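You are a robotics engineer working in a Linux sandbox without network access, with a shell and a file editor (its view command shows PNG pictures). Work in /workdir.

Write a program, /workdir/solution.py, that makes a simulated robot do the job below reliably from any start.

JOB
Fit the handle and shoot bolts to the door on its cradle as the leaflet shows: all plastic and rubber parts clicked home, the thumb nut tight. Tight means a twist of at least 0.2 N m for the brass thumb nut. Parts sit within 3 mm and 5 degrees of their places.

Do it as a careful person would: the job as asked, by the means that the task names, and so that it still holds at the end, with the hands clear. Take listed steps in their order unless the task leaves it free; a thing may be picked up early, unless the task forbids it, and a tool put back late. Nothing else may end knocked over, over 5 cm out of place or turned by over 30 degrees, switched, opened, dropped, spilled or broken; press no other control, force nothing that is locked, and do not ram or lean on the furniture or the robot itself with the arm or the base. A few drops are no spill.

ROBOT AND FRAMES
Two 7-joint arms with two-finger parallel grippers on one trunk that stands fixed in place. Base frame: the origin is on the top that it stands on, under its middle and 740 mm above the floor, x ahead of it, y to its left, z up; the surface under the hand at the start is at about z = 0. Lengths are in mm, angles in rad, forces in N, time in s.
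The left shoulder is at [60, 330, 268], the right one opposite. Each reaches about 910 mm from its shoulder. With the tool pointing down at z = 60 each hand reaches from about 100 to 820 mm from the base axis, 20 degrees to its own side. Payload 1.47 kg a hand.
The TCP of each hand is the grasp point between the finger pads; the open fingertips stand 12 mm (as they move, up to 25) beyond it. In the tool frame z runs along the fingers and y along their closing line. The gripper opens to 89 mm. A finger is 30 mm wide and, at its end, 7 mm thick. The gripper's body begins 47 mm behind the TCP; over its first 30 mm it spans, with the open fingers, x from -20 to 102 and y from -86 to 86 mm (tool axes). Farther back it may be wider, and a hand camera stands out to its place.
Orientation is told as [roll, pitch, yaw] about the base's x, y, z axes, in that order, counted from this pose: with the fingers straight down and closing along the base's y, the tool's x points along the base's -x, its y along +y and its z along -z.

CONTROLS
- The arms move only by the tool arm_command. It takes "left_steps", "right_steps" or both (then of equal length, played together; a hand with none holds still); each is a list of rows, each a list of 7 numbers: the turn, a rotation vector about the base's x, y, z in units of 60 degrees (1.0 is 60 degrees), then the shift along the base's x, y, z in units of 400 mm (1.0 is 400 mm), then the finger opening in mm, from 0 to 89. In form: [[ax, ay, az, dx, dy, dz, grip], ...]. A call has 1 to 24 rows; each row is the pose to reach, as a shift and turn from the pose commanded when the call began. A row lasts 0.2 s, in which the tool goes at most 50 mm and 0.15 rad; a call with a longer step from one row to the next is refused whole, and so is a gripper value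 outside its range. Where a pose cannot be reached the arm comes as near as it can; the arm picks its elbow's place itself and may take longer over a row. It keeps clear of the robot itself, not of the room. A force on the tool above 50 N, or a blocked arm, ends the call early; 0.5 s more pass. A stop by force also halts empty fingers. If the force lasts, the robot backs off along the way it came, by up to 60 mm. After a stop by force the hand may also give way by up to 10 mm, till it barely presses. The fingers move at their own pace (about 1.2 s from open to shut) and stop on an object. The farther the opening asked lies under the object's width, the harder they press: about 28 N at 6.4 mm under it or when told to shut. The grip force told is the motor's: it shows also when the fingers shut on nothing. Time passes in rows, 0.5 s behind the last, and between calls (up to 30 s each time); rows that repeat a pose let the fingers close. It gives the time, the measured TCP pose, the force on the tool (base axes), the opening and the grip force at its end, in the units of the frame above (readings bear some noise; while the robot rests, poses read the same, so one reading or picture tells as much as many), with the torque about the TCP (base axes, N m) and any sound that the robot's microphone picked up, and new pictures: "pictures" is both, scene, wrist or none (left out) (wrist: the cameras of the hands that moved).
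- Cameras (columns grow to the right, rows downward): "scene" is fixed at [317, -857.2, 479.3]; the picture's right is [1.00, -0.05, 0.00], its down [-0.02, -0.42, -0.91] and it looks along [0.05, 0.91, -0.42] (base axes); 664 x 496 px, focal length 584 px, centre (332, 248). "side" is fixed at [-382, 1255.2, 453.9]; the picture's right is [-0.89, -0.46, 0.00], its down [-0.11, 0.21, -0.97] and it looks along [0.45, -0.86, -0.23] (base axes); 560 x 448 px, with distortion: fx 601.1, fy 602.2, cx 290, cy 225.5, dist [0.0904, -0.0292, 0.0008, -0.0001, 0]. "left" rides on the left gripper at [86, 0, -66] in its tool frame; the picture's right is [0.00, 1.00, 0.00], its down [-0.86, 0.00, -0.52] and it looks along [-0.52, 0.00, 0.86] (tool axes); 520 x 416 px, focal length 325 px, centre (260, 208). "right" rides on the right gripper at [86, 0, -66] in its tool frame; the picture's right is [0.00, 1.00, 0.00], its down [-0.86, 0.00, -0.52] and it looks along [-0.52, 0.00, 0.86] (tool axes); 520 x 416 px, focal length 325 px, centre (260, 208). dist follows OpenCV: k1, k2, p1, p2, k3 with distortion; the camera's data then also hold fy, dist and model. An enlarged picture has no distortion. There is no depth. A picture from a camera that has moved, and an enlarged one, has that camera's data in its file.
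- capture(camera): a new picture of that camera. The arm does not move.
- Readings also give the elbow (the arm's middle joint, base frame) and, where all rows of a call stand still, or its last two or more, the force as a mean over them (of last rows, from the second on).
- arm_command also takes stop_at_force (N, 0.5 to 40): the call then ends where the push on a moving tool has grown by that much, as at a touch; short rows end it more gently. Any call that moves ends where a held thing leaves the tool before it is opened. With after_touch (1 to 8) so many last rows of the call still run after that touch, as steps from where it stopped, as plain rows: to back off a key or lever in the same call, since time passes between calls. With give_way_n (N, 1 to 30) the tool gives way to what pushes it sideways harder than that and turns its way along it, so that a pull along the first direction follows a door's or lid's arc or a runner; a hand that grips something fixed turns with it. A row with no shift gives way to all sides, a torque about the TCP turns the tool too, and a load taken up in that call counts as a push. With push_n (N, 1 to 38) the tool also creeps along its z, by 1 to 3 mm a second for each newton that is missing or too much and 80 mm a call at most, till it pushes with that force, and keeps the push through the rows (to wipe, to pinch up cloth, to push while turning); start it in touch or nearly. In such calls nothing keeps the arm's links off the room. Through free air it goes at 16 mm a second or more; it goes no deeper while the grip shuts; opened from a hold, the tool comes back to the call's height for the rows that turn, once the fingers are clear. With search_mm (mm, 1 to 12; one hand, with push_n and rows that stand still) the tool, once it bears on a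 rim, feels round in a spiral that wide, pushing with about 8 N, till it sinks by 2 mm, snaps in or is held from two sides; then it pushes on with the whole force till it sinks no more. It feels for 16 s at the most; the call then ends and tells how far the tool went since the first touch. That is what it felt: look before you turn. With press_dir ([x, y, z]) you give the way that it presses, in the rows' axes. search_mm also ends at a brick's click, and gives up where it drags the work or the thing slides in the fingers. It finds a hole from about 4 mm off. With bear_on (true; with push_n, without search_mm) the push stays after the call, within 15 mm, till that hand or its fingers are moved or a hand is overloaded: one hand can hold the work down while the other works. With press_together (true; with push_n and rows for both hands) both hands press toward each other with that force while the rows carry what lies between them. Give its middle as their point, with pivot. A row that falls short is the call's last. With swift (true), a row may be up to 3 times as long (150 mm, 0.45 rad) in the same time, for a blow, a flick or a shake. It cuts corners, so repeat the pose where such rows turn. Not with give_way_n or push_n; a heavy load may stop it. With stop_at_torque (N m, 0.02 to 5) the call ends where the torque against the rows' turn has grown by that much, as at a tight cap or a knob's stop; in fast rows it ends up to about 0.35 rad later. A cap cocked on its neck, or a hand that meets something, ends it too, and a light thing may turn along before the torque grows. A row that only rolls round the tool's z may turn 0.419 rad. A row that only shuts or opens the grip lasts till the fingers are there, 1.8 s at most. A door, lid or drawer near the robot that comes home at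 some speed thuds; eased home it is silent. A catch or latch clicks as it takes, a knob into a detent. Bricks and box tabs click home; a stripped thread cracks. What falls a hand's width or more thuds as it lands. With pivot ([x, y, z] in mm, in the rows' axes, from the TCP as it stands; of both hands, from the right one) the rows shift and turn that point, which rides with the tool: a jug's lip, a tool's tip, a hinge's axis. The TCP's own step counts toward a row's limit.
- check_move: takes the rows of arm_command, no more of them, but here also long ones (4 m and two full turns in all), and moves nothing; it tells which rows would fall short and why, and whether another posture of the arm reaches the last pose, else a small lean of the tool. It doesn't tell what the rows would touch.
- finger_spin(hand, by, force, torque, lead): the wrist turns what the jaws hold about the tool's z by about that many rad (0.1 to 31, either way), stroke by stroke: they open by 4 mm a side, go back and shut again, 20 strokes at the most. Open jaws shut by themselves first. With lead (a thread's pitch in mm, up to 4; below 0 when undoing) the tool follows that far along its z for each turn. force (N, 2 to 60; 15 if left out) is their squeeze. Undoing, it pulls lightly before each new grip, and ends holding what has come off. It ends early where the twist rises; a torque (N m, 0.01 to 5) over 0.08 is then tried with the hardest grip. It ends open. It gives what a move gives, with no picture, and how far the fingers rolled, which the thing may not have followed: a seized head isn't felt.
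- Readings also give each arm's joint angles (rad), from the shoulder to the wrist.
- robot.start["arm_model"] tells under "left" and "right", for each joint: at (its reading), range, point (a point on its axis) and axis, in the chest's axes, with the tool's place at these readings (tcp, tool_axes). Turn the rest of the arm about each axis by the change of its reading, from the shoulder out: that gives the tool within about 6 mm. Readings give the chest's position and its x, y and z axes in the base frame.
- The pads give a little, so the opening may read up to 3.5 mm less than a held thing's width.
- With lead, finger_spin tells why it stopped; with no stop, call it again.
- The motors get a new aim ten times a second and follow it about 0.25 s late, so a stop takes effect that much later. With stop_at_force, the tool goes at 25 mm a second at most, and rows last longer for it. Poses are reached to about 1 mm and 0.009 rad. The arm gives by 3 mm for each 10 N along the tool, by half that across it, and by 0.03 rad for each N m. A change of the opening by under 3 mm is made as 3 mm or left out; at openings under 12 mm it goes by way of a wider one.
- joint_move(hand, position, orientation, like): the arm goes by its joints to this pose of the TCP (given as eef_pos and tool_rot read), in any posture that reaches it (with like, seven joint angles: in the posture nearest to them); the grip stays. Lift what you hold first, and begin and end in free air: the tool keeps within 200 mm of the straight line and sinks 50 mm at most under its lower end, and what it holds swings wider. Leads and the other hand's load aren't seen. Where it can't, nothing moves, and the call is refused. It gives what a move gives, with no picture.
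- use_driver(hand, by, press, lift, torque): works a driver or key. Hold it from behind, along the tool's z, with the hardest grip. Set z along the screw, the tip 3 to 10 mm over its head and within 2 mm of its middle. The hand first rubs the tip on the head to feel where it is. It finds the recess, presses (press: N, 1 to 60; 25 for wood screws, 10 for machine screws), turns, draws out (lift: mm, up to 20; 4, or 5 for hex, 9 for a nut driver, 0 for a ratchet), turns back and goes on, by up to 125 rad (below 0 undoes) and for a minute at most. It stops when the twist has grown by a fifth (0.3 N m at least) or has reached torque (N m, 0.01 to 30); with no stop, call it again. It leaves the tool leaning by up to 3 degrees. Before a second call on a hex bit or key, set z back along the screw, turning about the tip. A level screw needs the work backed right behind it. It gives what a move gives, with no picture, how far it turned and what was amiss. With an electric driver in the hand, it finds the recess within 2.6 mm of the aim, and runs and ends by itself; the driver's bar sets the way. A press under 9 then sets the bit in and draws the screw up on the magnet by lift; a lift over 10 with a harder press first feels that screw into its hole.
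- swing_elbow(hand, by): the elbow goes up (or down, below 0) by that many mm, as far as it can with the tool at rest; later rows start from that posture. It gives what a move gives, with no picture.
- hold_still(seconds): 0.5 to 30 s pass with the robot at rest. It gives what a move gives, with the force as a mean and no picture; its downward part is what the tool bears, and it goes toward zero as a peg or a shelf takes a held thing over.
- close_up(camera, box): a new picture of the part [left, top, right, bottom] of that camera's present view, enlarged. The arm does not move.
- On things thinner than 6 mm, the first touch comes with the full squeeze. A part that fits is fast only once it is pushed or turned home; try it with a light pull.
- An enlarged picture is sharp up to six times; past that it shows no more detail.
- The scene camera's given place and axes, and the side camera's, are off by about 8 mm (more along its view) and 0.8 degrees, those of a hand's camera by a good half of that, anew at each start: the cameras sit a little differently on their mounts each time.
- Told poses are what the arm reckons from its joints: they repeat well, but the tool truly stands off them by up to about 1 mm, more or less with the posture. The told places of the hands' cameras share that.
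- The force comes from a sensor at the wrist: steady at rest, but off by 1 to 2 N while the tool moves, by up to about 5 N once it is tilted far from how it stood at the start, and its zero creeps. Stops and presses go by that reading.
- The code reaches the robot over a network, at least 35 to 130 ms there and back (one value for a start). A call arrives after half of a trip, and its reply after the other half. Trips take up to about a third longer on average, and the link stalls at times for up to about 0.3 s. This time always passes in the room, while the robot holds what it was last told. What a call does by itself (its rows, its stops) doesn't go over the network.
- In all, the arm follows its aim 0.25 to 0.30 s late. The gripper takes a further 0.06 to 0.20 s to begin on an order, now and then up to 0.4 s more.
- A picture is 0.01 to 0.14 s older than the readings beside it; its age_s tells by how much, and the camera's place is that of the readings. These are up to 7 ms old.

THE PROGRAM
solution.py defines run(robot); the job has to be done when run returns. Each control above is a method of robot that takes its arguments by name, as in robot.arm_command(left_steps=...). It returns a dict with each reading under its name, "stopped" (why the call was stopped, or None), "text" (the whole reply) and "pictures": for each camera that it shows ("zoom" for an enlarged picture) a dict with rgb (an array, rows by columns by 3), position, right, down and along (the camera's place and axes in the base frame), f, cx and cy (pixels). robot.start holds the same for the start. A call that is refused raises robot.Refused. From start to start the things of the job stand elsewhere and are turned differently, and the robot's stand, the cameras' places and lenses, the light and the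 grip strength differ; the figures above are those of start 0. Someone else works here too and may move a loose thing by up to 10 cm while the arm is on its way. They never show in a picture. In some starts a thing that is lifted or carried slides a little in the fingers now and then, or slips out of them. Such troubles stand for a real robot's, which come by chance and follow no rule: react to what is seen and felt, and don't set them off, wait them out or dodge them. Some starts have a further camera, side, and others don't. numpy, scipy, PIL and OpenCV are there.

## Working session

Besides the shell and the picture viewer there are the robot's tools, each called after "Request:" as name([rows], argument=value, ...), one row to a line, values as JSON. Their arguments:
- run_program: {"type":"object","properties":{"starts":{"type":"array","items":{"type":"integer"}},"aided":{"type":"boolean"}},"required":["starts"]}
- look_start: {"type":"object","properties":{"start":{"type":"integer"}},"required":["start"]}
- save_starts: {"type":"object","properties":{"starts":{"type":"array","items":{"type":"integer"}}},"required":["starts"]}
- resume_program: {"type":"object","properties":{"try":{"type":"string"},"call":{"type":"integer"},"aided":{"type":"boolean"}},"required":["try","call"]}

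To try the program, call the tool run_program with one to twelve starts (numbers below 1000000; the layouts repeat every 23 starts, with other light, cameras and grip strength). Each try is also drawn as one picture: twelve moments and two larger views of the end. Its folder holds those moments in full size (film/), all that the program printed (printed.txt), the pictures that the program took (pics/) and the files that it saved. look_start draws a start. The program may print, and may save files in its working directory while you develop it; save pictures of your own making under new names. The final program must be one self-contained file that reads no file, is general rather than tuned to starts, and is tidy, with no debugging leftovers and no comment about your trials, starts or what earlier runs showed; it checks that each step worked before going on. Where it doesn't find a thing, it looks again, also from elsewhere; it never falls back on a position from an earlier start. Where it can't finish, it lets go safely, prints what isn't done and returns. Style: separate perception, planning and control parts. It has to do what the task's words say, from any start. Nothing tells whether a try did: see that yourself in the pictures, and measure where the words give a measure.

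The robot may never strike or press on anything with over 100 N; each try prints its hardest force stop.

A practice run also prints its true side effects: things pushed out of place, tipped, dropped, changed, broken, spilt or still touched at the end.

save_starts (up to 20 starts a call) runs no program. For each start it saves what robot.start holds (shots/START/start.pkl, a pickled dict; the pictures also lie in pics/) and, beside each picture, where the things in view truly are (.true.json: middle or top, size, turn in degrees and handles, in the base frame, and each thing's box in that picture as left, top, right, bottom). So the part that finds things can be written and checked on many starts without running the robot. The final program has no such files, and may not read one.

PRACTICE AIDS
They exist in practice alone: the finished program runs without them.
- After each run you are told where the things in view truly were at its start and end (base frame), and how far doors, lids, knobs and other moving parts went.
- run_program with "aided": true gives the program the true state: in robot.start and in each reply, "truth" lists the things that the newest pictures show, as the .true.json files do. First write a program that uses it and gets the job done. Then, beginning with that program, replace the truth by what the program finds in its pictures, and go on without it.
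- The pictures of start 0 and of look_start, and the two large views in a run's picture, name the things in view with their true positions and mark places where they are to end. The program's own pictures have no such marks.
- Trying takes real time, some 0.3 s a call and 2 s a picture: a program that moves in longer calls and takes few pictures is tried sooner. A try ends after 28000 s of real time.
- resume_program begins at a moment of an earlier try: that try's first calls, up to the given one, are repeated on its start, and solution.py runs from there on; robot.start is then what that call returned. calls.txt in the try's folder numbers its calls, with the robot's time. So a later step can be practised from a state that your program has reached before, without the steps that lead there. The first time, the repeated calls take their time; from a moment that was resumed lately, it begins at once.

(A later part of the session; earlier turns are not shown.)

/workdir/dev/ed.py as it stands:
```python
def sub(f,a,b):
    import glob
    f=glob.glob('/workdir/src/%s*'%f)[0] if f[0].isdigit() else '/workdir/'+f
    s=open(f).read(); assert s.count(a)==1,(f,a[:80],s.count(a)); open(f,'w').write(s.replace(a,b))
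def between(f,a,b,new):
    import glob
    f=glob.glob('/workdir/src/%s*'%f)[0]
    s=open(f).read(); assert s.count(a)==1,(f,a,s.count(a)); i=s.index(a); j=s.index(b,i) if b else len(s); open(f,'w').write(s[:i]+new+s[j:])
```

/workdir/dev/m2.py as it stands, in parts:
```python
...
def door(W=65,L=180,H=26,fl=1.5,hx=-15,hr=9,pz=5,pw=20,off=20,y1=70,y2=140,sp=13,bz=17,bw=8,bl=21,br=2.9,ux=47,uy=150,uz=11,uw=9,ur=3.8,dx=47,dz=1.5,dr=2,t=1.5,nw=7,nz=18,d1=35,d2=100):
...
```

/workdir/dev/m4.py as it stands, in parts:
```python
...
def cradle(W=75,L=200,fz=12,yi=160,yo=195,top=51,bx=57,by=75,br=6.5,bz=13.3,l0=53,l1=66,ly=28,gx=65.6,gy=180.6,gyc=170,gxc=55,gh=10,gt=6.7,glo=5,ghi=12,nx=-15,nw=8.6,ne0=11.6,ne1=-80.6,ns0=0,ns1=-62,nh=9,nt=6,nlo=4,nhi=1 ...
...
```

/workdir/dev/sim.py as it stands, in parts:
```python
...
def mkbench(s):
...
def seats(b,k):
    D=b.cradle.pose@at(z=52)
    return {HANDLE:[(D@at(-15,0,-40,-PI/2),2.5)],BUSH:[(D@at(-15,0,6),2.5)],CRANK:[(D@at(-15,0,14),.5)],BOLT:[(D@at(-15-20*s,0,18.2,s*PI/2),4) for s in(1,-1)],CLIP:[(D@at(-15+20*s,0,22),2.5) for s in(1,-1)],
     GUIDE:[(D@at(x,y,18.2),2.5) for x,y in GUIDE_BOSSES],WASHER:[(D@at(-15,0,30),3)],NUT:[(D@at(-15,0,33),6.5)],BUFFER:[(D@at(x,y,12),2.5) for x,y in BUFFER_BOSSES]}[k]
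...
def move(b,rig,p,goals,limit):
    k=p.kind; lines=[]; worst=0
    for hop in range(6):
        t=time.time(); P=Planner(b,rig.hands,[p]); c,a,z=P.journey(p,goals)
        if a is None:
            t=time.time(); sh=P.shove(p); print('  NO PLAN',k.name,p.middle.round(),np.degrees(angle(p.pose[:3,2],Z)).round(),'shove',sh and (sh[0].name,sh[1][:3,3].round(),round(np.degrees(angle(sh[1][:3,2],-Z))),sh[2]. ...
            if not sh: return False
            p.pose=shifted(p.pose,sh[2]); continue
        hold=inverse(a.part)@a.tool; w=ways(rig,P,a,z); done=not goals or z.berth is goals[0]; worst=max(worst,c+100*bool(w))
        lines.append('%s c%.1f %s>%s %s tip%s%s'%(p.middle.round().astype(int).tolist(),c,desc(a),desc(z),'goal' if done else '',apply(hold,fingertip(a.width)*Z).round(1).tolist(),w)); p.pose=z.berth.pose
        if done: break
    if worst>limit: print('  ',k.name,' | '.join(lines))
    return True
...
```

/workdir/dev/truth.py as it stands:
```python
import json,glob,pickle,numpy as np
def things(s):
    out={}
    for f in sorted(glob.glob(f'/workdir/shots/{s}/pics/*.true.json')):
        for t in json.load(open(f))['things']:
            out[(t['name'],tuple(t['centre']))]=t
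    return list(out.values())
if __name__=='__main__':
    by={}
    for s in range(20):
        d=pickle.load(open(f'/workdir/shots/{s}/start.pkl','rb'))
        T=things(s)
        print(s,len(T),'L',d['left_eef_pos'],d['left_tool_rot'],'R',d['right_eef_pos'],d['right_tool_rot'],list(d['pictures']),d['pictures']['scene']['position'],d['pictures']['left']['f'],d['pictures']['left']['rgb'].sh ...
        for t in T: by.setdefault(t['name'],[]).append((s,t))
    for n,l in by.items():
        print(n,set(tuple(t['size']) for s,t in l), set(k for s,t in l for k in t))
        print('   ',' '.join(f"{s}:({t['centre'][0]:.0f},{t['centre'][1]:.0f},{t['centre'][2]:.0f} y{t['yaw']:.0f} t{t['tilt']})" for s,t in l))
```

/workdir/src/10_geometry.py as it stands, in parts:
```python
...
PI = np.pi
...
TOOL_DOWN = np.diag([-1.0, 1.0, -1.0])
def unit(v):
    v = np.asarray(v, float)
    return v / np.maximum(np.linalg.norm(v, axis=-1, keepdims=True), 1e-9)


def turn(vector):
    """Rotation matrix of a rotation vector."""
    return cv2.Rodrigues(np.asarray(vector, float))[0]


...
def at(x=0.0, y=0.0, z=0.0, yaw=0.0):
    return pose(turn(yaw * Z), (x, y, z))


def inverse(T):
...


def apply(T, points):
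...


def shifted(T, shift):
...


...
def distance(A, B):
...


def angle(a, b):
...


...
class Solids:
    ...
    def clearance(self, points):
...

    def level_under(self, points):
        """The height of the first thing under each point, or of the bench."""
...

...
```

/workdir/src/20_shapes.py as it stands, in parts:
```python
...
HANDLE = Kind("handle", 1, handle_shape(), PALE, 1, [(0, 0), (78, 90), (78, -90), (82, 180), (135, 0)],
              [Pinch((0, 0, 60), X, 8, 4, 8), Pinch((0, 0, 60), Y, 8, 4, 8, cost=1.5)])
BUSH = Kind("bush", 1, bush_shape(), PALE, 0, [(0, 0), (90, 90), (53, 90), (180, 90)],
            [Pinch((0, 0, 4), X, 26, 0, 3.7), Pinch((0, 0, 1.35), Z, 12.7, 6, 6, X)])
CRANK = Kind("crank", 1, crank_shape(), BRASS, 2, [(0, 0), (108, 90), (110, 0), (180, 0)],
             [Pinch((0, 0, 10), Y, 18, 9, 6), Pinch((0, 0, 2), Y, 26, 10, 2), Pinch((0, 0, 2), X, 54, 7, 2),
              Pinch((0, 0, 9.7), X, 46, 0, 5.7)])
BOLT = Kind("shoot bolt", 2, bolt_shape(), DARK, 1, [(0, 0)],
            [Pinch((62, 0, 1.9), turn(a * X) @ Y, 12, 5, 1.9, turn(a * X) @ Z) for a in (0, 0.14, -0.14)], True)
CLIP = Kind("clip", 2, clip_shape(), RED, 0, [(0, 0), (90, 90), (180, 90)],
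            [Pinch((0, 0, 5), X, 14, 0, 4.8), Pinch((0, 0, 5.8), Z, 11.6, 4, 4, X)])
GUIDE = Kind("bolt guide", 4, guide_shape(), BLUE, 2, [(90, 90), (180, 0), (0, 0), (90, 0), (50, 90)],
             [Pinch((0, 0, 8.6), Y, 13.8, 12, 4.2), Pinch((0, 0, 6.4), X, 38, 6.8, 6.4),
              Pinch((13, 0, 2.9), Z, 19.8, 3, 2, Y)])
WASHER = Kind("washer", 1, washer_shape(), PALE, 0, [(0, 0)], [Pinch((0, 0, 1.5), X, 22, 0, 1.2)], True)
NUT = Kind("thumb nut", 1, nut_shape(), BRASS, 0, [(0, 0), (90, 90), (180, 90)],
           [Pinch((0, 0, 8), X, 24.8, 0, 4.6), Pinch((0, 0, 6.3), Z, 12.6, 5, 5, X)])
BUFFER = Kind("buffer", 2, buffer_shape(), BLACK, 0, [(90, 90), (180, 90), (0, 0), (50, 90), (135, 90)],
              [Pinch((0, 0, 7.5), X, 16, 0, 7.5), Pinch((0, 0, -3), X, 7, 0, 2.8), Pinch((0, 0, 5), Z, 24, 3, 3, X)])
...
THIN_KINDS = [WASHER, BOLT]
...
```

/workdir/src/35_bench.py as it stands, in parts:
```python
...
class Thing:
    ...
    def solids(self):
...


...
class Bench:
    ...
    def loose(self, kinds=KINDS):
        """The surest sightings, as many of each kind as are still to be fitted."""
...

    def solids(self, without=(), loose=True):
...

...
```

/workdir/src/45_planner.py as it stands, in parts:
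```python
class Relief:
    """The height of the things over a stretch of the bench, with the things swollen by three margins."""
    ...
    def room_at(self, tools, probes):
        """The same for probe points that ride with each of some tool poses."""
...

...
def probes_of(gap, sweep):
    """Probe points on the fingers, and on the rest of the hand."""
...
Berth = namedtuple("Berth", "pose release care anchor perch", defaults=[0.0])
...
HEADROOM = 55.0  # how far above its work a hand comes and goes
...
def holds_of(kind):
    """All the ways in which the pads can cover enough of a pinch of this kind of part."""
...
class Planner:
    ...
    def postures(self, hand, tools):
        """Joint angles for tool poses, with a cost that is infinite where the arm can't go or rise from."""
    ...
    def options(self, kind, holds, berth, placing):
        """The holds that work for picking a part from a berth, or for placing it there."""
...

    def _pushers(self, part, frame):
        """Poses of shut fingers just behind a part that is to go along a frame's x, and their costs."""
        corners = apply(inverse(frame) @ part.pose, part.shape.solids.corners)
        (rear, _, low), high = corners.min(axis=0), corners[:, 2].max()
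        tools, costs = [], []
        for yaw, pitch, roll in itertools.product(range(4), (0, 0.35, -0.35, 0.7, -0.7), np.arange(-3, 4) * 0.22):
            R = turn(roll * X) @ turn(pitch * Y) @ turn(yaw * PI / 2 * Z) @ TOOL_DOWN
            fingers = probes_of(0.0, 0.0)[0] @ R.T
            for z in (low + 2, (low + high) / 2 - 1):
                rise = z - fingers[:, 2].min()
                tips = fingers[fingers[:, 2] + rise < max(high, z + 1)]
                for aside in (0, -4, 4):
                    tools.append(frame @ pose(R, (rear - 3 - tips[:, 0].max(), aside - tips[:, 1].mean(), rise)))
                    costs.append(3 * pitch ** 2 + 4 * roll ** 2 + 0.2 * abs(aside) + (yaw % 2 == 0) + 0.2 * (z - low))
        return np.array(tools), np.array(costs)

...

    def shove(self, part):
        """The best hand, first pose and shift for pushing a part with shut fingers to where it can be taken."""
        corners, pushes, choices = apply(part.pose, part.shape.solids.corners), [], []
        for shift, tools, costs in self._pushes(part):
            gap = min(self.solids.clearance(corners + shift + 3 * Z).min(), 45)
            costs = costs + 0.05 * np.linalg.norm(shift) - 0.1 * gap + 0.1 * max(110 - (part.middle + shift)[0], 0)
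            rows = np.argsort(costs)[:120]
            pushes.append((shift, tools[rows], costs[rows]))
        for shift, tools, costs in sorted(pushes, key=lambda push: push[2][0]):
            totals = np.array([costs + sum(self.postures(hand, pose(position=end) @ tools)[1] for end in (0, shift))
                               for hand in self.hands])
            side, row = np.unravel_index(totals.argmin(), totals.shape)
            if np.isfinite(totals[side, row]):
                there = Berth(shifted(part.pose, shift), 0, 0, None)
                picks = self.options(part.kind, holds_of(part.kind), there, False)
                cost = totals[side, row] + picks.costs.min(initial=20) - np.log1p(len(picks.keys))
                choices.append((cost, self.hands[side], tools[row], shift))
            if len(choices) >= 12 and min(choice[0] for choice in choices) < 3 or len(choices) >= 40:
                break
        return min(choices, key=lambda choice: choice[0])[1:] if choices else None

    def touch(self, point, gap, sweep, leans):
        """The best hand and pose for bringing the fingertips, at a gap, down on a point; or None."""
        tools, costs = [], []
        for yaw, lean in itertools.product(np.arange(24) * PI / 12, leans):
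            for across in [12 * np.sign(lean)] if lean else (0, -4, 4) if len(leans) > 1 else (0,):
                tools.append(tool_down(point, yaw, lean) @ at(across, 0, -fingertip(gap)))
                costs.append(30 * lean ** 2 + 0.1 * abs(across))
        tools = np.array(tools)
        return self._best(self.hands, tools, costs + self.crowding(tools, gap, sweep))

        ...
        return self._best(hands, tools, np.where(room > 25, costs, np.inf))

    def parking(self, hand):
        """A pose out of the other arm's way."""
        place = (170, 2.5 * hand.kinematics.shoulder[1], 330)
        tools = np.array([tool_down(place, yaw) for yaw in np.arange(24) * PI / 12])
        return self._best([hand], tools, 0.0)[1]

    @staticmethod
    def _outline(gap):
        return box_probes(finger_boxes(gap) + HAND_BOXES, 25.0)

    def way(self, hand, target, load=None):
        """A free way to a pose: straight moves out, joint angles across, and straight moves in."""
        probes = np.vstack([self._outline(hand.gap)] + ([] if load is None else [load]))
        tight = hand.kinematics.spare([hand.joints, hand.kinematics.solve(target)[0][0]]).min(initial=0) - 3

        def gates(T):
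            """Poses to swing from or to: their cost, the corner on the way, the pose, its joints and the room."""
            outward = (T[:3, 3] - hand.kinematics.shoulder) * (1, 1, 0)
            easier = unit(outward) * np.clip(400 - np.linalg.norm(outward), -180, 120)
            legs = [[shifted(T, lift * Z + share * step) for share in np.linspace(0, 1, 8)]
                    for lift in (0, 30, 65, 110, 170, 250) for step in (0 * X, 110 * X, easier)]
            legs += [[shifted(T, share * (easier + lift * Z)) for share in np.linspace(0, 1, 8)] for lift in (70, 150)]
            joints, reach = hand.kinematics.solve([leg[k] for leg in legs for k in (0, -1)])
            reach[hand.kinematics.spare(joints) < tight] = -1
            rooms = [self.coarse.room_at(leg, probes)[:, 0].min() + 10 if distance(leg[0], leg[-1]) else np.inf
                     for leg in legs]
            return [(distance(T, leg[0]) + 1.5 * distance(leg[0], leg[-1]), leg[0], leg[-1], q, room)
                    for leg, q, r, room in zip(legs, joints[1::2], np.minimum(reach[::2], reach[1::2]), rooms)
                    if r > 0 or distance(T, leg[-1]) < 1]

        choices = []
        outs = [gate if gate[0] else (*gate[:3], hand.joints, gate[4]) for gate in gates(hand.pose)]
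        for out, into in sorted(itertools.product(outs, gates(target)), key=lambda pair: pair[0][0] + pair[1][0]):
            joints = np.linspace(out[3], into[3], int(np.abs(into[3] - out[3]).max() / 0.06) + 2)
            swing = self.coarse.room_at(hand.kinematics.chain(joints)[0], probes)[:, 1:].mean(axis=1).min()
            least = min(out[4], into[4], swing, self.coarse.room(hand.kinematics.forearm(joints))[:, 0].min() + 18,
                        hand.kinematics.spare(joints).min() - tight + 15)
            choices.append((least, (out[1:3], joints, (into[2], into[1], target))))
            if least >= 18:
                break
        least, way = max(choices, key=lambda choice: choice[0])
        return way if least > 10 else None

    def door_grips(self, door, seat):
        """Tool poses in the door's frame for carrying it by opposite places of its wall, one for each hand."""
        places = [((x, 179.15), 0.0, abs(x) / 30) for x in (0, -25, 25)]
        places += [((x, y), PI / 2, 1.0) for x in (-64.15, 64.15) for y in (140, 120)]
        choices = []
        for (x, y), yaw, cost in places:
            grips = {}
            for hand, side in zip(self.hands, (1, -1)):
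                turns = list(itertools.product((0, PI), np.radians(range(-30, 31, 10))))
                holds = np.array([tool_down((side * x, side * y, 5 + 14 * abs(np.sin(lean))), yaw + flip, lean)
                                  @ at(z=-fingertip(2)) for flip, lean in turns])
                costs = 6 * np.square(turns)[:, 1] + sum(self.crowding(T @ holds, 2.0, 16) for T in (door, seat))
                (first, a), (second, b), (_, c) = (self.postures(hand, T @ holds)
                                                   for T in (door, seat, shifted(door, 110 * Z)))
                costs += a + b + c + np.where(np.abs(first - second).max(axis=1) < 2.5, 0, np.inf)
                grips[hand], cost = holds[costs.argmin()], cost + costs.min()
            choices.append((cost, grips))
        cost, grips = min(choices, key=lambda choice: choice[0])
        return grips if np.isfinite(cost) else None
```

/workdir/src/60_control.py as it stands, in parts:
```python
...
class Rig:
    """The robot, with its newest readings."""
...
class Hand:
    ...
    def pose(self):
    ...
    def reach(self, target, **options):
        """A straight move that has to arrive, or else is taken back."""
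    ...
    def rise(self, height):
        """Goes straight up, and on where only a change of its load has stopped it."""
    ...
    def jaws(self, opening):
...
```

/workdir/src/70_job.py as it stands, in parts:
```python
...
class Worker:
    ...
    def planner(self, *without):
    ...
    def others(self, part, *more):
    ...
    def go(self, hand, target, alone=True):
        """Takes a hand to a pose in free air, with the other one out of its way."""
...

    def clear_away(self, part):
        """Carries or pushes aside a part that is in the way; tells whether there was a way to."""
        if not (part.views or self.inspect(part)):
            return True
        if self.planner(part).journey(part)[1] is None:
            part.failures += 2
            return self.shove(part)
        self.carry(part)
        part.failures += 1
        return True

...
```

```bash
cd /workdir && cat > dev/drops.py <<'EOF'
"""drops.py START N kinds...: parts dropped at random into the door: is there a route?"""
from sim import *
s=int(sys.argv[1]); N=int(sys.argv[2]); b,R=mkbench(s); rig=Rig(R); rng=np.random.default_rng(s)
for k in(HANDLE,BUSH,CRANK,BOLT,CLIP,GUIDE,WASHER,NUT,BUFFER):
    if k is BUSH: b.door.pose=b.cradle.pose@at(z=52)
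    S=[Berth(T,rel,10,b.door) for T,rel in seats(b,k)]; ps=b.loose([k])
    for p,T in zip(ps[1:],S[1:]): p.pose=T.pose; p.loose=False
    if k.name.split()[-1] in sys.argv[3:]:
        if k is WASHER: move(b,rig,ps[0],S[:1],-1)
        ok=0
        for i in range(N):
            while True:
                rest=k.rests[rng.integers(min(len(k.rests),3))]
                T=b.door.pose@at(rng.uniform(-60,60),rng.uniform(-175,175),2,rng.uniform(0,7))@rest
                if b.solids([ps[0]]).clearance(apply(T,k.shape.points)+.3*Z).min()>0: break
            ps[0].pose=T; t=time.time(); print(k.name,apply(inverse(b.door.pose),ps[0].middle).round(),'tilt %.0f'%np.degrees(angle(T[:3,2],Z)))
            r=move(b,rig,ps[0],S[:1],0 if k is WASHER else 99); r=r and distance(ps[0].pose,S[0].pose)<1; ok+=r
            print('      ','ok' if r else 'STUCK','%.0fs'%(time.time()-t),flush=True)
        print('==',k.name,ok,'of',N)
    ps[0].pose=S[0].pose; ps[0].loose=False
EOF
cd dev && (timeout 550 python drops.py 2 24 washer > /tmp/d1.txt 2>&1 & timeout 550 python drops.py 5 16 nut clip > /tmp/d2.txt 2>&1; wait); cut -c1-170 /tmp/d1.txt | paste -sd' ' | sed 's/s washer/s\nwasher/g' | tr -s ' '; cut -c1-170 /tmp/d2.txt | paste -sd' ' | sed 's/s clip/s\nclip/g;s/s thumb/s\nthumb/g' | tr -s ' '
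```

```text
 washer [432, -238, 23] c0.3 r0° w22/38 r4.7>r0° w22/31 r9.6 goal tip[0.0, 0.0, -2.5] washer [-29. -71. 3.] tilt 0 washer [246, -46, 55] c5.9 r0° w22/38 r1.2>r0° w22/31 r12.5 goal tip[0.0, 6.0, 1.5] ok 3s
washer [-49. 35. 3.] tilt 0 NO PLAN washer [226. 60. 55.] 0.0 shove None 1.7s STUCK 7s
washer [ -37. -156. 3.] tilt 0 NO PLAN washer [ 237. -131. 55.] 0.0 shove ('left', array([ 247., -135., 84.]), 20, array([-14., 14., 0.])) 7.0s washer [223, -117, 55] c8.1 r0° w22/29 r1.2>r0° w22/31 r12.5 goal tip[0.0, -8.0, 1.5] ok 13s
washer [19. 22. 3.] tilt 0 washer [293, 47, 55] c5.4 r0° w22/38 r1.2>r0° w22/31 r12.5 goal tip[0.0, -8.0, 1.5] ok 3s
washer [ 16. 164. 3.] tilt 0 NO PLAN washer [290. 189. 55.] 0.0 shove ('left', array([280., 179., 84.]), 24, array([19., 5., 0.])) 8.0s NO PLAN washer [310. 194. 55.] 0.0 shove None 1.3s STUCK 19s
washer [ -13. -109. 3.] tilt 0 NO PLAN washer [261. -84. 55.] 0.0 shove None 1.6s STUCK 4s
washer [ 1. 137. 3.] tilt 0 washer [276, 162, 55] c5.4 l0° w22/38 r1.2>l0° w22/31 r12.5 goal tip[0.0, -6.0, 1.5] ok 3s
washer [42. 51. 3.] tilt 0 washer [316, 76, 55] c5.0 l0° w22/38 r1.2>l0° w22/31 r3.3 goal tip[0.0, 0.0, 1.5] ok 3s
washer [ 2. 33. 3.] tilt 0 washer [276, 58, 55] c6.1 l0° w22/29 r1.2>l0° w22/31 r1.5 goal tip[0.0, -4.0, 1.5] ok 3s
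washer [40. -1. 3.] tilt 0 washer [314, 24, 55] c5.0 r0° w22/38 r1.2>r0° w22/31 r13.6 goal tip[0.0, 0.0, 1.5] ok 3s
washer [ -48. -161. 3.] tilt 0 NO PLAN washer [ 227. -136. 55.] 0.0 shove None 1.7s STUCK 7s
washer [-14. 166. 3.] tilt 0 NO PLAN washer [261. 191. 55.] 0.0 shove None 1.4s STUCK 5s
washer [ 32. -32. 3.] tilt 0 washer [306, -7, 55] c5.2 r0° w22/38 r1.2>r0° w22/31 r12.5 goal tip[0.0, -6.0, 1.5] ok 3s
washer [ -39. -112. 3.] tilt 0 washer [235, -87, 55] c5.0 l0° w22/38 r1.2>l0° w22/31 r3.3 goal tip[0.0, 0.0, 1.5] ok 2s
washer [-48. -17. 3.] tilt 0 NO PLAN washer [226. 8. 55.] 0.0 shove ('left', array([233., -18., 81.]), 0, array([-5., 19., 0.])) 2.8s NO PLAN washer [221. 27. 55.] 0.0 shove None 1.8s STUCK 12s
washer [30. 26. 3.] tilt 0 washer [305, 51, 55] c5.0 l0° w22/38 r1.2>l0° w22/31 r3.3 goal tip[0.0, 0.0, 1.5] ok 3s
washer [ 1. 163. 3.] tilt 0 NO PLAN washer [275. 188. 55.] 0.0 shove ('right', array([296., 181., 83.]), 13, array([-20., 0., 0.])) 6.1s NO PLAN washer [255. 188. 55.] 0.0 shove None 1.1s STUCK 15s
washer [23. 19. 3.] tilt 0 washer [297, 44, 55] c5.3 l0° w22/38 r1.2>l0° w22/31 r12.5 goal tip[0.0, -6.0, 1.5] ok 2s
washer [ 8. 95. 3.] tilt 0 washer [282, 120, 55] c5.0 l0° w22/38 r1.2>l0° w22/31 r3.3 goal tip[0.0, 0.0, 1.5] ok 3s
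washer [ 48. 128. 3.] tilt 0 NO PLAN washer [323. 153. 55.] 0.0 shove None 0.9s STUCK 5s
washer [-50. -86. 3.] tilt 0 washer [225, -61, 55] c6.0 l0° w22/38 r1.2>l0° w22/31 r12.5 goal tip[-0.0, -8.0, 1.5] ok 4s
washer [39. 16. 3.] tilt 0 washer [313, 41, 55] c5.0 l0° w22/38 r1.2>l0° w22/31 r13.6 goal tip[0.0, 0.0, 1.5] ok 3s
washer [-11. 166. 3.] tilt 0 NO PLAN washer [263. 191. 55.] 0.0 shove None 1.8s STUCK 7s
washer [ 7. 75. 3.] tilt 0 washer [282, 100, 55] c5.0 l0° w22/38 r1.2>l0° w22/31 r3.3 goal tip[0.0, 0.0, 1.5] ok 3s == washer 15 of 24
clip [37. 5. 8.] tilt 180 ok 95s
clip [-54. -41. 8.] tilt 180 ok 66s
clip [ 41. -38. 8.] tilt 0 ok 1s
clip [ 44. -95. 8.] tilt 0 ok 1s
clip [ 37. -64. 9.] tilt 90 NO PLAN clip [ 311. -439. 61.] 90.0 shove ('right', array([ 320., -467., 82.]), 25, array([ 0., 40., 0.])) 2.5s ok 13s
clip [ 24. -18. 8.] tilt 0 ok 1s
clip [-22. 105. 8.] tilt 180 ok 27s
clip [ 1. -92. 8.] tilt 0 NO PLAN clip [ 275. -467. 60.] 0.0 shove None 0.5s STUCK 1s
clip [-50. 121. 8.] tilt 0 NO PLAN clip [ 225. -254. 60.] 0.0 shove None 0.5s STUCK 1s
clip [ 54. -35. 8.] tilt 180 ok 32s
clip [ 22. -13. 9.] tilt 90 ok 9s
clip [-15. 104. 9.] tilt 90 ok 10s
clip [ 36. -42. 8.] tilt 0 ok 1s
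clip [ 14. 154. 9.] tilt 90 ok 3s
clip [ 37. -121. 9.] tilt 90 ok 9s
clip [ 42. -35. 8.] tilt 180 ok 27s == clip 14 of 16 thumb nut [ 51. -60. 14.] tilt 90 NO PLAN thumb nut [ 325. -435. 66.] 90.0 shove ('right', array([ 321., -464., 81.]), 0, array([ 0., 20., 0.])) 2.1s NO PLAN thumb nut [ 325. -415. 66.] 90.0 shove ('right', array([ 321., -444., 81.]), 0, array([ 0., 20., 0.])) 2.2s NO PLAN thumb nut [ 325. -395. 66.] 90.0 shove ('right', array([ 321., -424., 81.]), 0, array([ 0., 20., 0.])) 2.1s NO PLAN thumb nut [ 325. -375. 66.] 90.0 shove ('right', array([ 321., -404., 81.]), 0, array([ 0., 20., 0.])) 2.3s NO PLAN thumb nut [ 325. -355. 66.] 90.0 shove ('right', array([ 321., -384., 81.]), 0, array([ 0., 20., 0.])) 2.7s NO PLAN thumb nut [ 325. -335. 66.] 90.0 shove ('right', array([ 321., -364., 81.]), 0, array([ 0., 20., 0.])) 4.3s STUCK 19s
thumb nut [-37. 113. 8.] tilt 180 NO PLAN thumb nut [ 237. -262. 60.] 180.0 shove None 0.9s STUCK 2s
thumb nut [-37. -55. 8.] tilt 180 ok 37s
thumb nut [47. -7. 8.] tilt 0 ok 2s
thumb nut [ 43. -57. 8.] tilt 0 ok 1s
thumb nut [-12. 33. 8.] tilt 180 NO PLAN thumb nut [ 262. -342. 60.] 180.0 shove None 1.7s STUCK 3s
thumb nut [23. 69. 14.] tilt 90 ok 1s
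thumb nut [ -55. -123. 14.] tilt 90 ok 22s
thumb nut [-54. -99. 14.] tilt 90 NO PLAN thumb nut [ 220. -474. 66.] 90.0 shove ('right', array([ 233., -507., 82.]), 25, array([ 0., 20., 0.])) 2.8s NO PLAN thumb nut [ 220. -454. 66.] 90.0 shove ('right', array([ 233., -487., 82.]), 25, array([ 0., 20., 0.])) 2.6s NO PLAN thumb nut [ 220. -434. 66.] 90.0 shove ('right', array([ 233., -467., 82.]), 25, array([ 0., 20., 0.])) 2.3s NO PLAN thumb nut [ 220. -414. 66.] 90.0 shove ('right', array([ 233., -447., 82.]), 25, array([ 0., 20., 0.])) 1.2s NO PLAN thumb nut [ 220. -394. 66.] 90.0 shove ('right', array([ 233., -427., 82.]), 25, array([ 0., 20., 0.])) 0.9s NO PLAN thumb nut [ 220. -374. 66.] 90.0 shove None 0.8s STUCK 13s
thumb nut [ 46. -53. 8.] tilt 0 ok 2s
thumb nut [ 22. 100. 8.] tilt 180 ok 22s
thumb nut [27. 12. 8.] tilt 180 ok 18s
thumb nut [ -3. 117. 14.] tilt 90 ok 1s
thumb nut [-1. 34. 14.] tilt 90 ok 0s
thumb nut [ -1. 148. 14.] tilt 90 ok 11s
thumb nut [ -30. -107. 8.] tilt 0 ok 1s == thumb nut 12 of 16
```

```bash
cd /workdir/dev && cat > e39.py <<'EOF'
from ed import *
between('45','''    def _pushers(self, part, frame):''','''    def touch(self''','''    @staticmethod
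    def _pushers(part, frame, dragging):
        """Poses of shut fingers just behind, or on top of, a part that is to go along a frame's x, and their costs."""
        corners = apply(inverse(frame) @ part.pose, part.shape.solids.corners)
        (rear, _, low), high = corners.min(axis=0), corners[:, 2].max()
        top = corners[corners[:, 2] > high - 0.8]
        tools, costs = [], []
        for yaw, pitch, roll in itertools.product(range(4), (0, 0.35, -0.35, 0.7, -0.7), np.arange(-3, 4) * 0.22):
            R = turn(roll * X) @ turn(pitch * Y) @ turn(yaw * PI / 2 * Z) @ TOOL_DOWN
            fingers = probes_of(0.0, 0.0)[0] @ R.T
            lowest, places = fingers[:, 2].min(), []
            if dragging:
                tip = fingers[fingers[:, 2] < lowest + 0.8].mean(axis=0)
                for aside in 0.35 * np.ptp(top, axis=0) * np.array([0 * X, X, -X, Y, -Y]):
                    place = top.mean(axis=0) + aside - tip
                    places.append((np.r_[place[:2], high + 1.2 - lowest], 0.2 * np.linalg.norm(aside)))
            else:
                for z, aside in itertools.product((low + 2, (low + high) / 2 - 1), (0, -4, 4)):
                    tips = fingers[fingers[:, 2] - lowest < max(high - z, 1)]
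                    places.append(((rear - 3 - tips[:, 0].max(), aside - tips[:, 1].mean(), z - lowest),
                                   0.2 * abs(aside) + (yaw % 2 == 0) + 0.2 * (z - low)))
            tools += [frame @ pose(R, place) for place, _ in places]
            costs += [3 * pitch ** 2 + 4 * roll ** 2 + cost for _, cost in places]
        return np.array(tools), np.array(costs)

    def _pushes(self, part, dragging):
        """The free pushes of a part: each with its shift, the fingers' first poses and their costs."""
        middle, corners = part.middle, apply(part.pose, part.shape.solids.corners)
        span, floor = part.kind.radius + 190, corners[:, 2].min()
        around, crowded = (Relief(solids, middle[:2] - span, middle[:2] + span, 1.0, (0.7, 2, 4.5))
                           for solids in (self.solids, self.solids + part.solids))
        core, near = middle + (0.7, 0.7, 0) * (corners - middle), self.solids.near(middle, span)
        core[:, 2] = floor + 2.5
        fingers, body = probes_of(0.0, 0.0)
        for heading in np.arange(24) * PI / 12:
            frame = at(*middle[:2], 0, heading)
            tools, costs = self._pushers(part, frame, dragging)
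            for length in range(0, 131, 10):
                shift = length * frame[:3, 0]
                room = (around if length else crowded).room_at(pose(position=shift) @ tools, fingers)
                tools, costs = tools[room[:, 0] > 0.3], (costs + 0.3 * (room[:, 1] < 0.3))[room[:, 0] > 0.3]
                if len(tools):
                    clear = self.coarse.room_at(pose(position=shift) @ tools, body)[:, 0] > 3
                    best = np.argsort(costs[clear])[:240]
                    tools, costs = tools[clear][best], costs[clear][best]
                blocked = near.clearance(core + shift).min() < 0 or near.level_under(core + shift).max() < floor - 2.5
                if not len(tools) or (length and blocked):
                    break
                if length in (20, 40, 60, 90, 130):
                    yield shift, tools[:120], costs[:120]

    def _shoves(self, part, dragging):
        """Some pushes or drags that the arms can do, each with a cost that tells how well the part then lies."""
        corners, pushes, choices = apply(part.pose, part.shape.solids.corners), [], []
        for shift, tools, costs in self._pushes(part, dragging):
            gap = min(self.solids.clearance(corners + shift + 3 * Z).min(), 45)
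            cost = 0.05 * np.linalg.norm(shift) - 0.1 * gap + 0.1 * max(110 - (part.middle + shift)[0], 0)
            pushes.append((shift, tools, costs + cost))
        for shift, tools, costs in sorted(pushes, key=lambda push: push[2].min()):
            totals = np.array([costs + sum(self.postures(hand, pose(position=end) @ tools)[1] for end in (0, shift))
                               for hand in self.hands])
            side, row = np.unravel_index(totals.argmin(), totals.shape)
            if np.isfinite(totals[side, row]):
                there = Berth(shifted(part.pose, shift), 0, 0, None)
                picks = self.options(part.kind, holds_of(part.kind), there, False)
                cost = totals[side, row] + picks.costs.min(initial=20) - np.log1p(len(picks.keys)) + 4 * dragging
                choices.append((cost, self.hands[side], tools[row], shift, dragging))
            if len(choices) >= 12 and min(choice[0] for choice in choices) < 3 + 4 * dragging or len(choices) >= 40:
                break
        return choices

    def shove(self, part):
        """The best way to move a part with shut fingers to where it can be taken, or None.

        Gives the hand, its first pose, its shift, and whether it drags the part by its top rather than pushing it.
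        """
        choices = self._shoves(part, False)
        if min((choice[0] for choice in choices), default=np.inf) > 6:
            choices += self._shoves(part, True)
        return min(choices, key=lambda choice: choice[0])[1:] if choices else None

''')
between('70','''    def shove(self, part):''','''    def clear_away(''','''    def shove(self, part):
        """Pushes or drags a part to where it lies more freely; tells whether there was a way to."""
        choice = self.planner(part).shove(part)
        if choice is None:
            return False
        hand, tool, shift, dragging = choice
        try:
            self.go(hand, shifted(tool, HEADROOM * Z))
            hand.jaws(0)
            start = tool
            if dragging or (part.kind in THIN_KINDS and self.others(part).level_under(part.middle) > part.middle[2] - 4):
                hand.move(shifted(tool, -4 * Z), stride=3, stop_at_force=2)
                start = hand.pose if distance(hand.pose, tool) < 5 else tool
            hand.reach(start, stride=5, stop_at_force=5)
            hand.move(shifted(start, shift + 3 * unit(shift) * (not dragging)), stride=5, stop_at_force=6)
            part.pose = shifted(part.pose, (hand.pose - start)[:3, 3] * (1, 1, 0))
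            hand.move(shifted(hand.pose, 4 * Z if dragging else -3 * unit(shift)))
        except Trouble:
            self.failed.append((hand, tool))
            raise
        finally:
            part.views = []
            hand.rise(HEADROOM)
        return True

''')
sub('dev/sim.py',"sh[2].round()),","sh[2].round(),'DRAG'*sh[3]),")
EOF
PYTHONPATH=. python e39.py && (timeout 570 python drops.py 2 24 washer > /tmp/d1.txt 2>&1 & timeout 570 python drops.py 5 16 nut > /tmp/d2.txt 2>&1; wait); cut -c1-170 /tmp/d1.txt | paste -sd' ' | sed 's/s washer/s\nwasher/g' | tr -s ' ' | grep "PLAN\|==" | sed 's/array//g'; cut -c1-170 /tmp/d2.txt | paste -sd' ' | sed 's/s clip/s\nclip/g;s/s thumb/s\nthumb/g' | tr -s ' ' | grep "PLAN\|==" | sed 's/array//g'
```

```text
washer [-49. 35. 3.] tilt 0 NO PLAN washer [226. 60. 55.] 0.0 shove None 3.0s STUCK 8s
washer [ -37. -156. 3.] tilt 0 NO PLAN washer [ 237. -131. 55.] 0.0 shove ('left', ([ 247., -135., 84.]), 20, ([-14., 14., 0.]), '') 9.1s washer [223, -117, 55] c8.1 r0° w22/29 r1.2>r0° w22/31 r12.5 goal tip[0.0, -8.0, 1.5] ok 17s
washer [ 16. 164. 3.] tilt 0 NO PLAN washer [290. 189. 55.] 0.0 shove ('left', ([290., 189., 83.]), 0, ([ -0., -20., 0.]), 'DRAG') 32.4s washer [290, 169, 55] c5.1 r0° w22/33 r1.2>r0° w22/31 r3.3 goal tip[0.0, 0.0, 1.5] ok 42s
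washer [ -13. -109. 3.] tilt 0 NO PLAN washer [261. -84. 55.] 0.0 shove ('left', ([240., -89., 83.]), 13, ([17., 10., 0.]), '') 17.0s washer [279, -74, 55] c5.9 r0° w22/38 r1.2>r0° w22/31 r3.3 goal tip[0.0, 0.0, 1.5] ok 26s
washer [ -48. -161. 3.] tilt 0 NO PLAN washer [ 227. -136. 55.] 0.0 shove ('right', ([ 227., -136., 83.]), 0, ([ 0., 20., 0.]), 'DRAG') 24.6s washer [227, -116, 55] c5.4 l0° w22/38 r1.2>l0° w22/31 r12.5 goal tip[0.0, -8.0, 1.5] ok 33s
washer [-14. 166. 3.] tilt 0 NO PLAN washer [261. 191. 55.] 0.0 shove ('left', ([267., 187., 83.]), 13, ([ 35., -20., 0.]), 'DRAG') 19.3s washer [295, 171, 55] c5.3 l0° w22/33 r1.2>l0° w22/31 r12.5 goal tip[0.0, 6.0, 1.5] ok 27s
washer [-48. -17. 3.] tilt 0 NO PLAN washer [226. 8. 55.] 0.0 shove ('right', ([228., 3., 86.]), 20, ([ 10., -39., 0.]), 'DRAG') 24.9s washer [237, -31, 55] c5.0 l0° w22/38 r1.2>l0° w22/31 r3.3 goal tip[0.0, 0.0, 1.5] ok 34s
washer [ 1. 163. 3.] tilt 0 NO PLAN washer [275. 188. 55.] 0.0 shove ('left', ([294., 169., 81.]), 0, ([-14., 14., 0.]), '') 10.6s washer [261, 202, 55] c6.4 l0° w22/33 r1.2>l0° w22/31 r12.5 goal tip[0.0, 8.0, 1.5] ok 19s
washer [ 48. 128. 3.] tilt 0 NO PLAN washer [323. 153. 55.] 0.0 shove ('left', ([319., 151., 86.]), 20, ([-17., -10., 0.]), 'DRAG') 25.1s washer [306, 143, 55] c5.0 l0° w22/38 r1.2>l0° w22/31 r3.3 goal tip[0.0, 0.0, 1.5] ok 33s
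washer [-11. 166. 3.] tilt 0 NO PLAN washer [263. 191. 55.] 0.0 shove ('left', ([269., 186., 83.]), 0, ([ 28., -28., 0.]), 'DRAG') 25.1s washer [292, 163, 55] c5.0 l0° w22/38 r1.2>l0° w22/31 r3.3 goal tip[0.0, 0.0, 1.5] ok 35s
washer [ 7. 75. 3.] tilt 0 washer [282, 100, 55] c5.0 l0° w22/38 r1.2>l0° w22/31 r3.3 goal tip[0.0, 0.0, 1.5] ok 3s == washer 23 of 24
thumb nut [-22. 105. 8.] tilt 180 NO PLAN thumb nut [ 253. -270. 60.] 180.0 shove ('right', ([ 258., -272., 96.]), 25, ([40., 0., 0.]), 'DRAG') 24.8s ok 97s
thumb nut [ 51. -60. 14.] tilt 90 NO PLAN thumb nut [ 325. -435. 66.] 90.0 shove ('right', ([ 324., -434., 105.]), 0, ([-17., 10., 0.]), 'DRAG') 7.2s ok 21s
thumb nut [-37. 113. 8.] tilt 180 NO PLAN thumb nut [ 237. -262. 60.] 180.0 shove None 1.6s STUCK 2s
thumb nut [47. -7. 8.] tilt 0 ok 1s == thumb nut 15 of 16
```

```bash
cd /workdir && wc -l src/*.py && ls dev
```

```text
   267 src/10_geometry.py
   296 src/20_shapes.py
   225 src/30_fit.py
   342 src/35_bench.py
    80 src/40_kinematics.py
   458 src/45_planner.py
   193 src/60_control.py
   754 src/70_job.py
  2615 total
body.py
build.py
cases
cases.py
cat.py
cm.py
corr0.pkl
desc.py
drops.py
dump.py
e1.py
e2.py
e3.py
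e30.py
e31.py
e32.py
e35.py
e36.py
e37.py
e38.py
e39.py
ease.py
ed.py
exp_washer.py
flip.py
force.py
inhand.py
lib.py
m1.py
m2.py
m3.py
m4.py
m5.py
p1.py
p2.py
p3.py
p4.py
p5.py
p6.py
phys.py
record.py
refused.py
resume.json
resume.py
rp.py
s1.py
sasdump.py
sheet.py
show.py
sim.py
slides.py
sum.sh
t1.py
t2.py
t3.py
t4.py
t5.py
t6.py
t7.py
t8.py
t9.py
trace.py
truth.py
v.py
why.py
xlib.py
```

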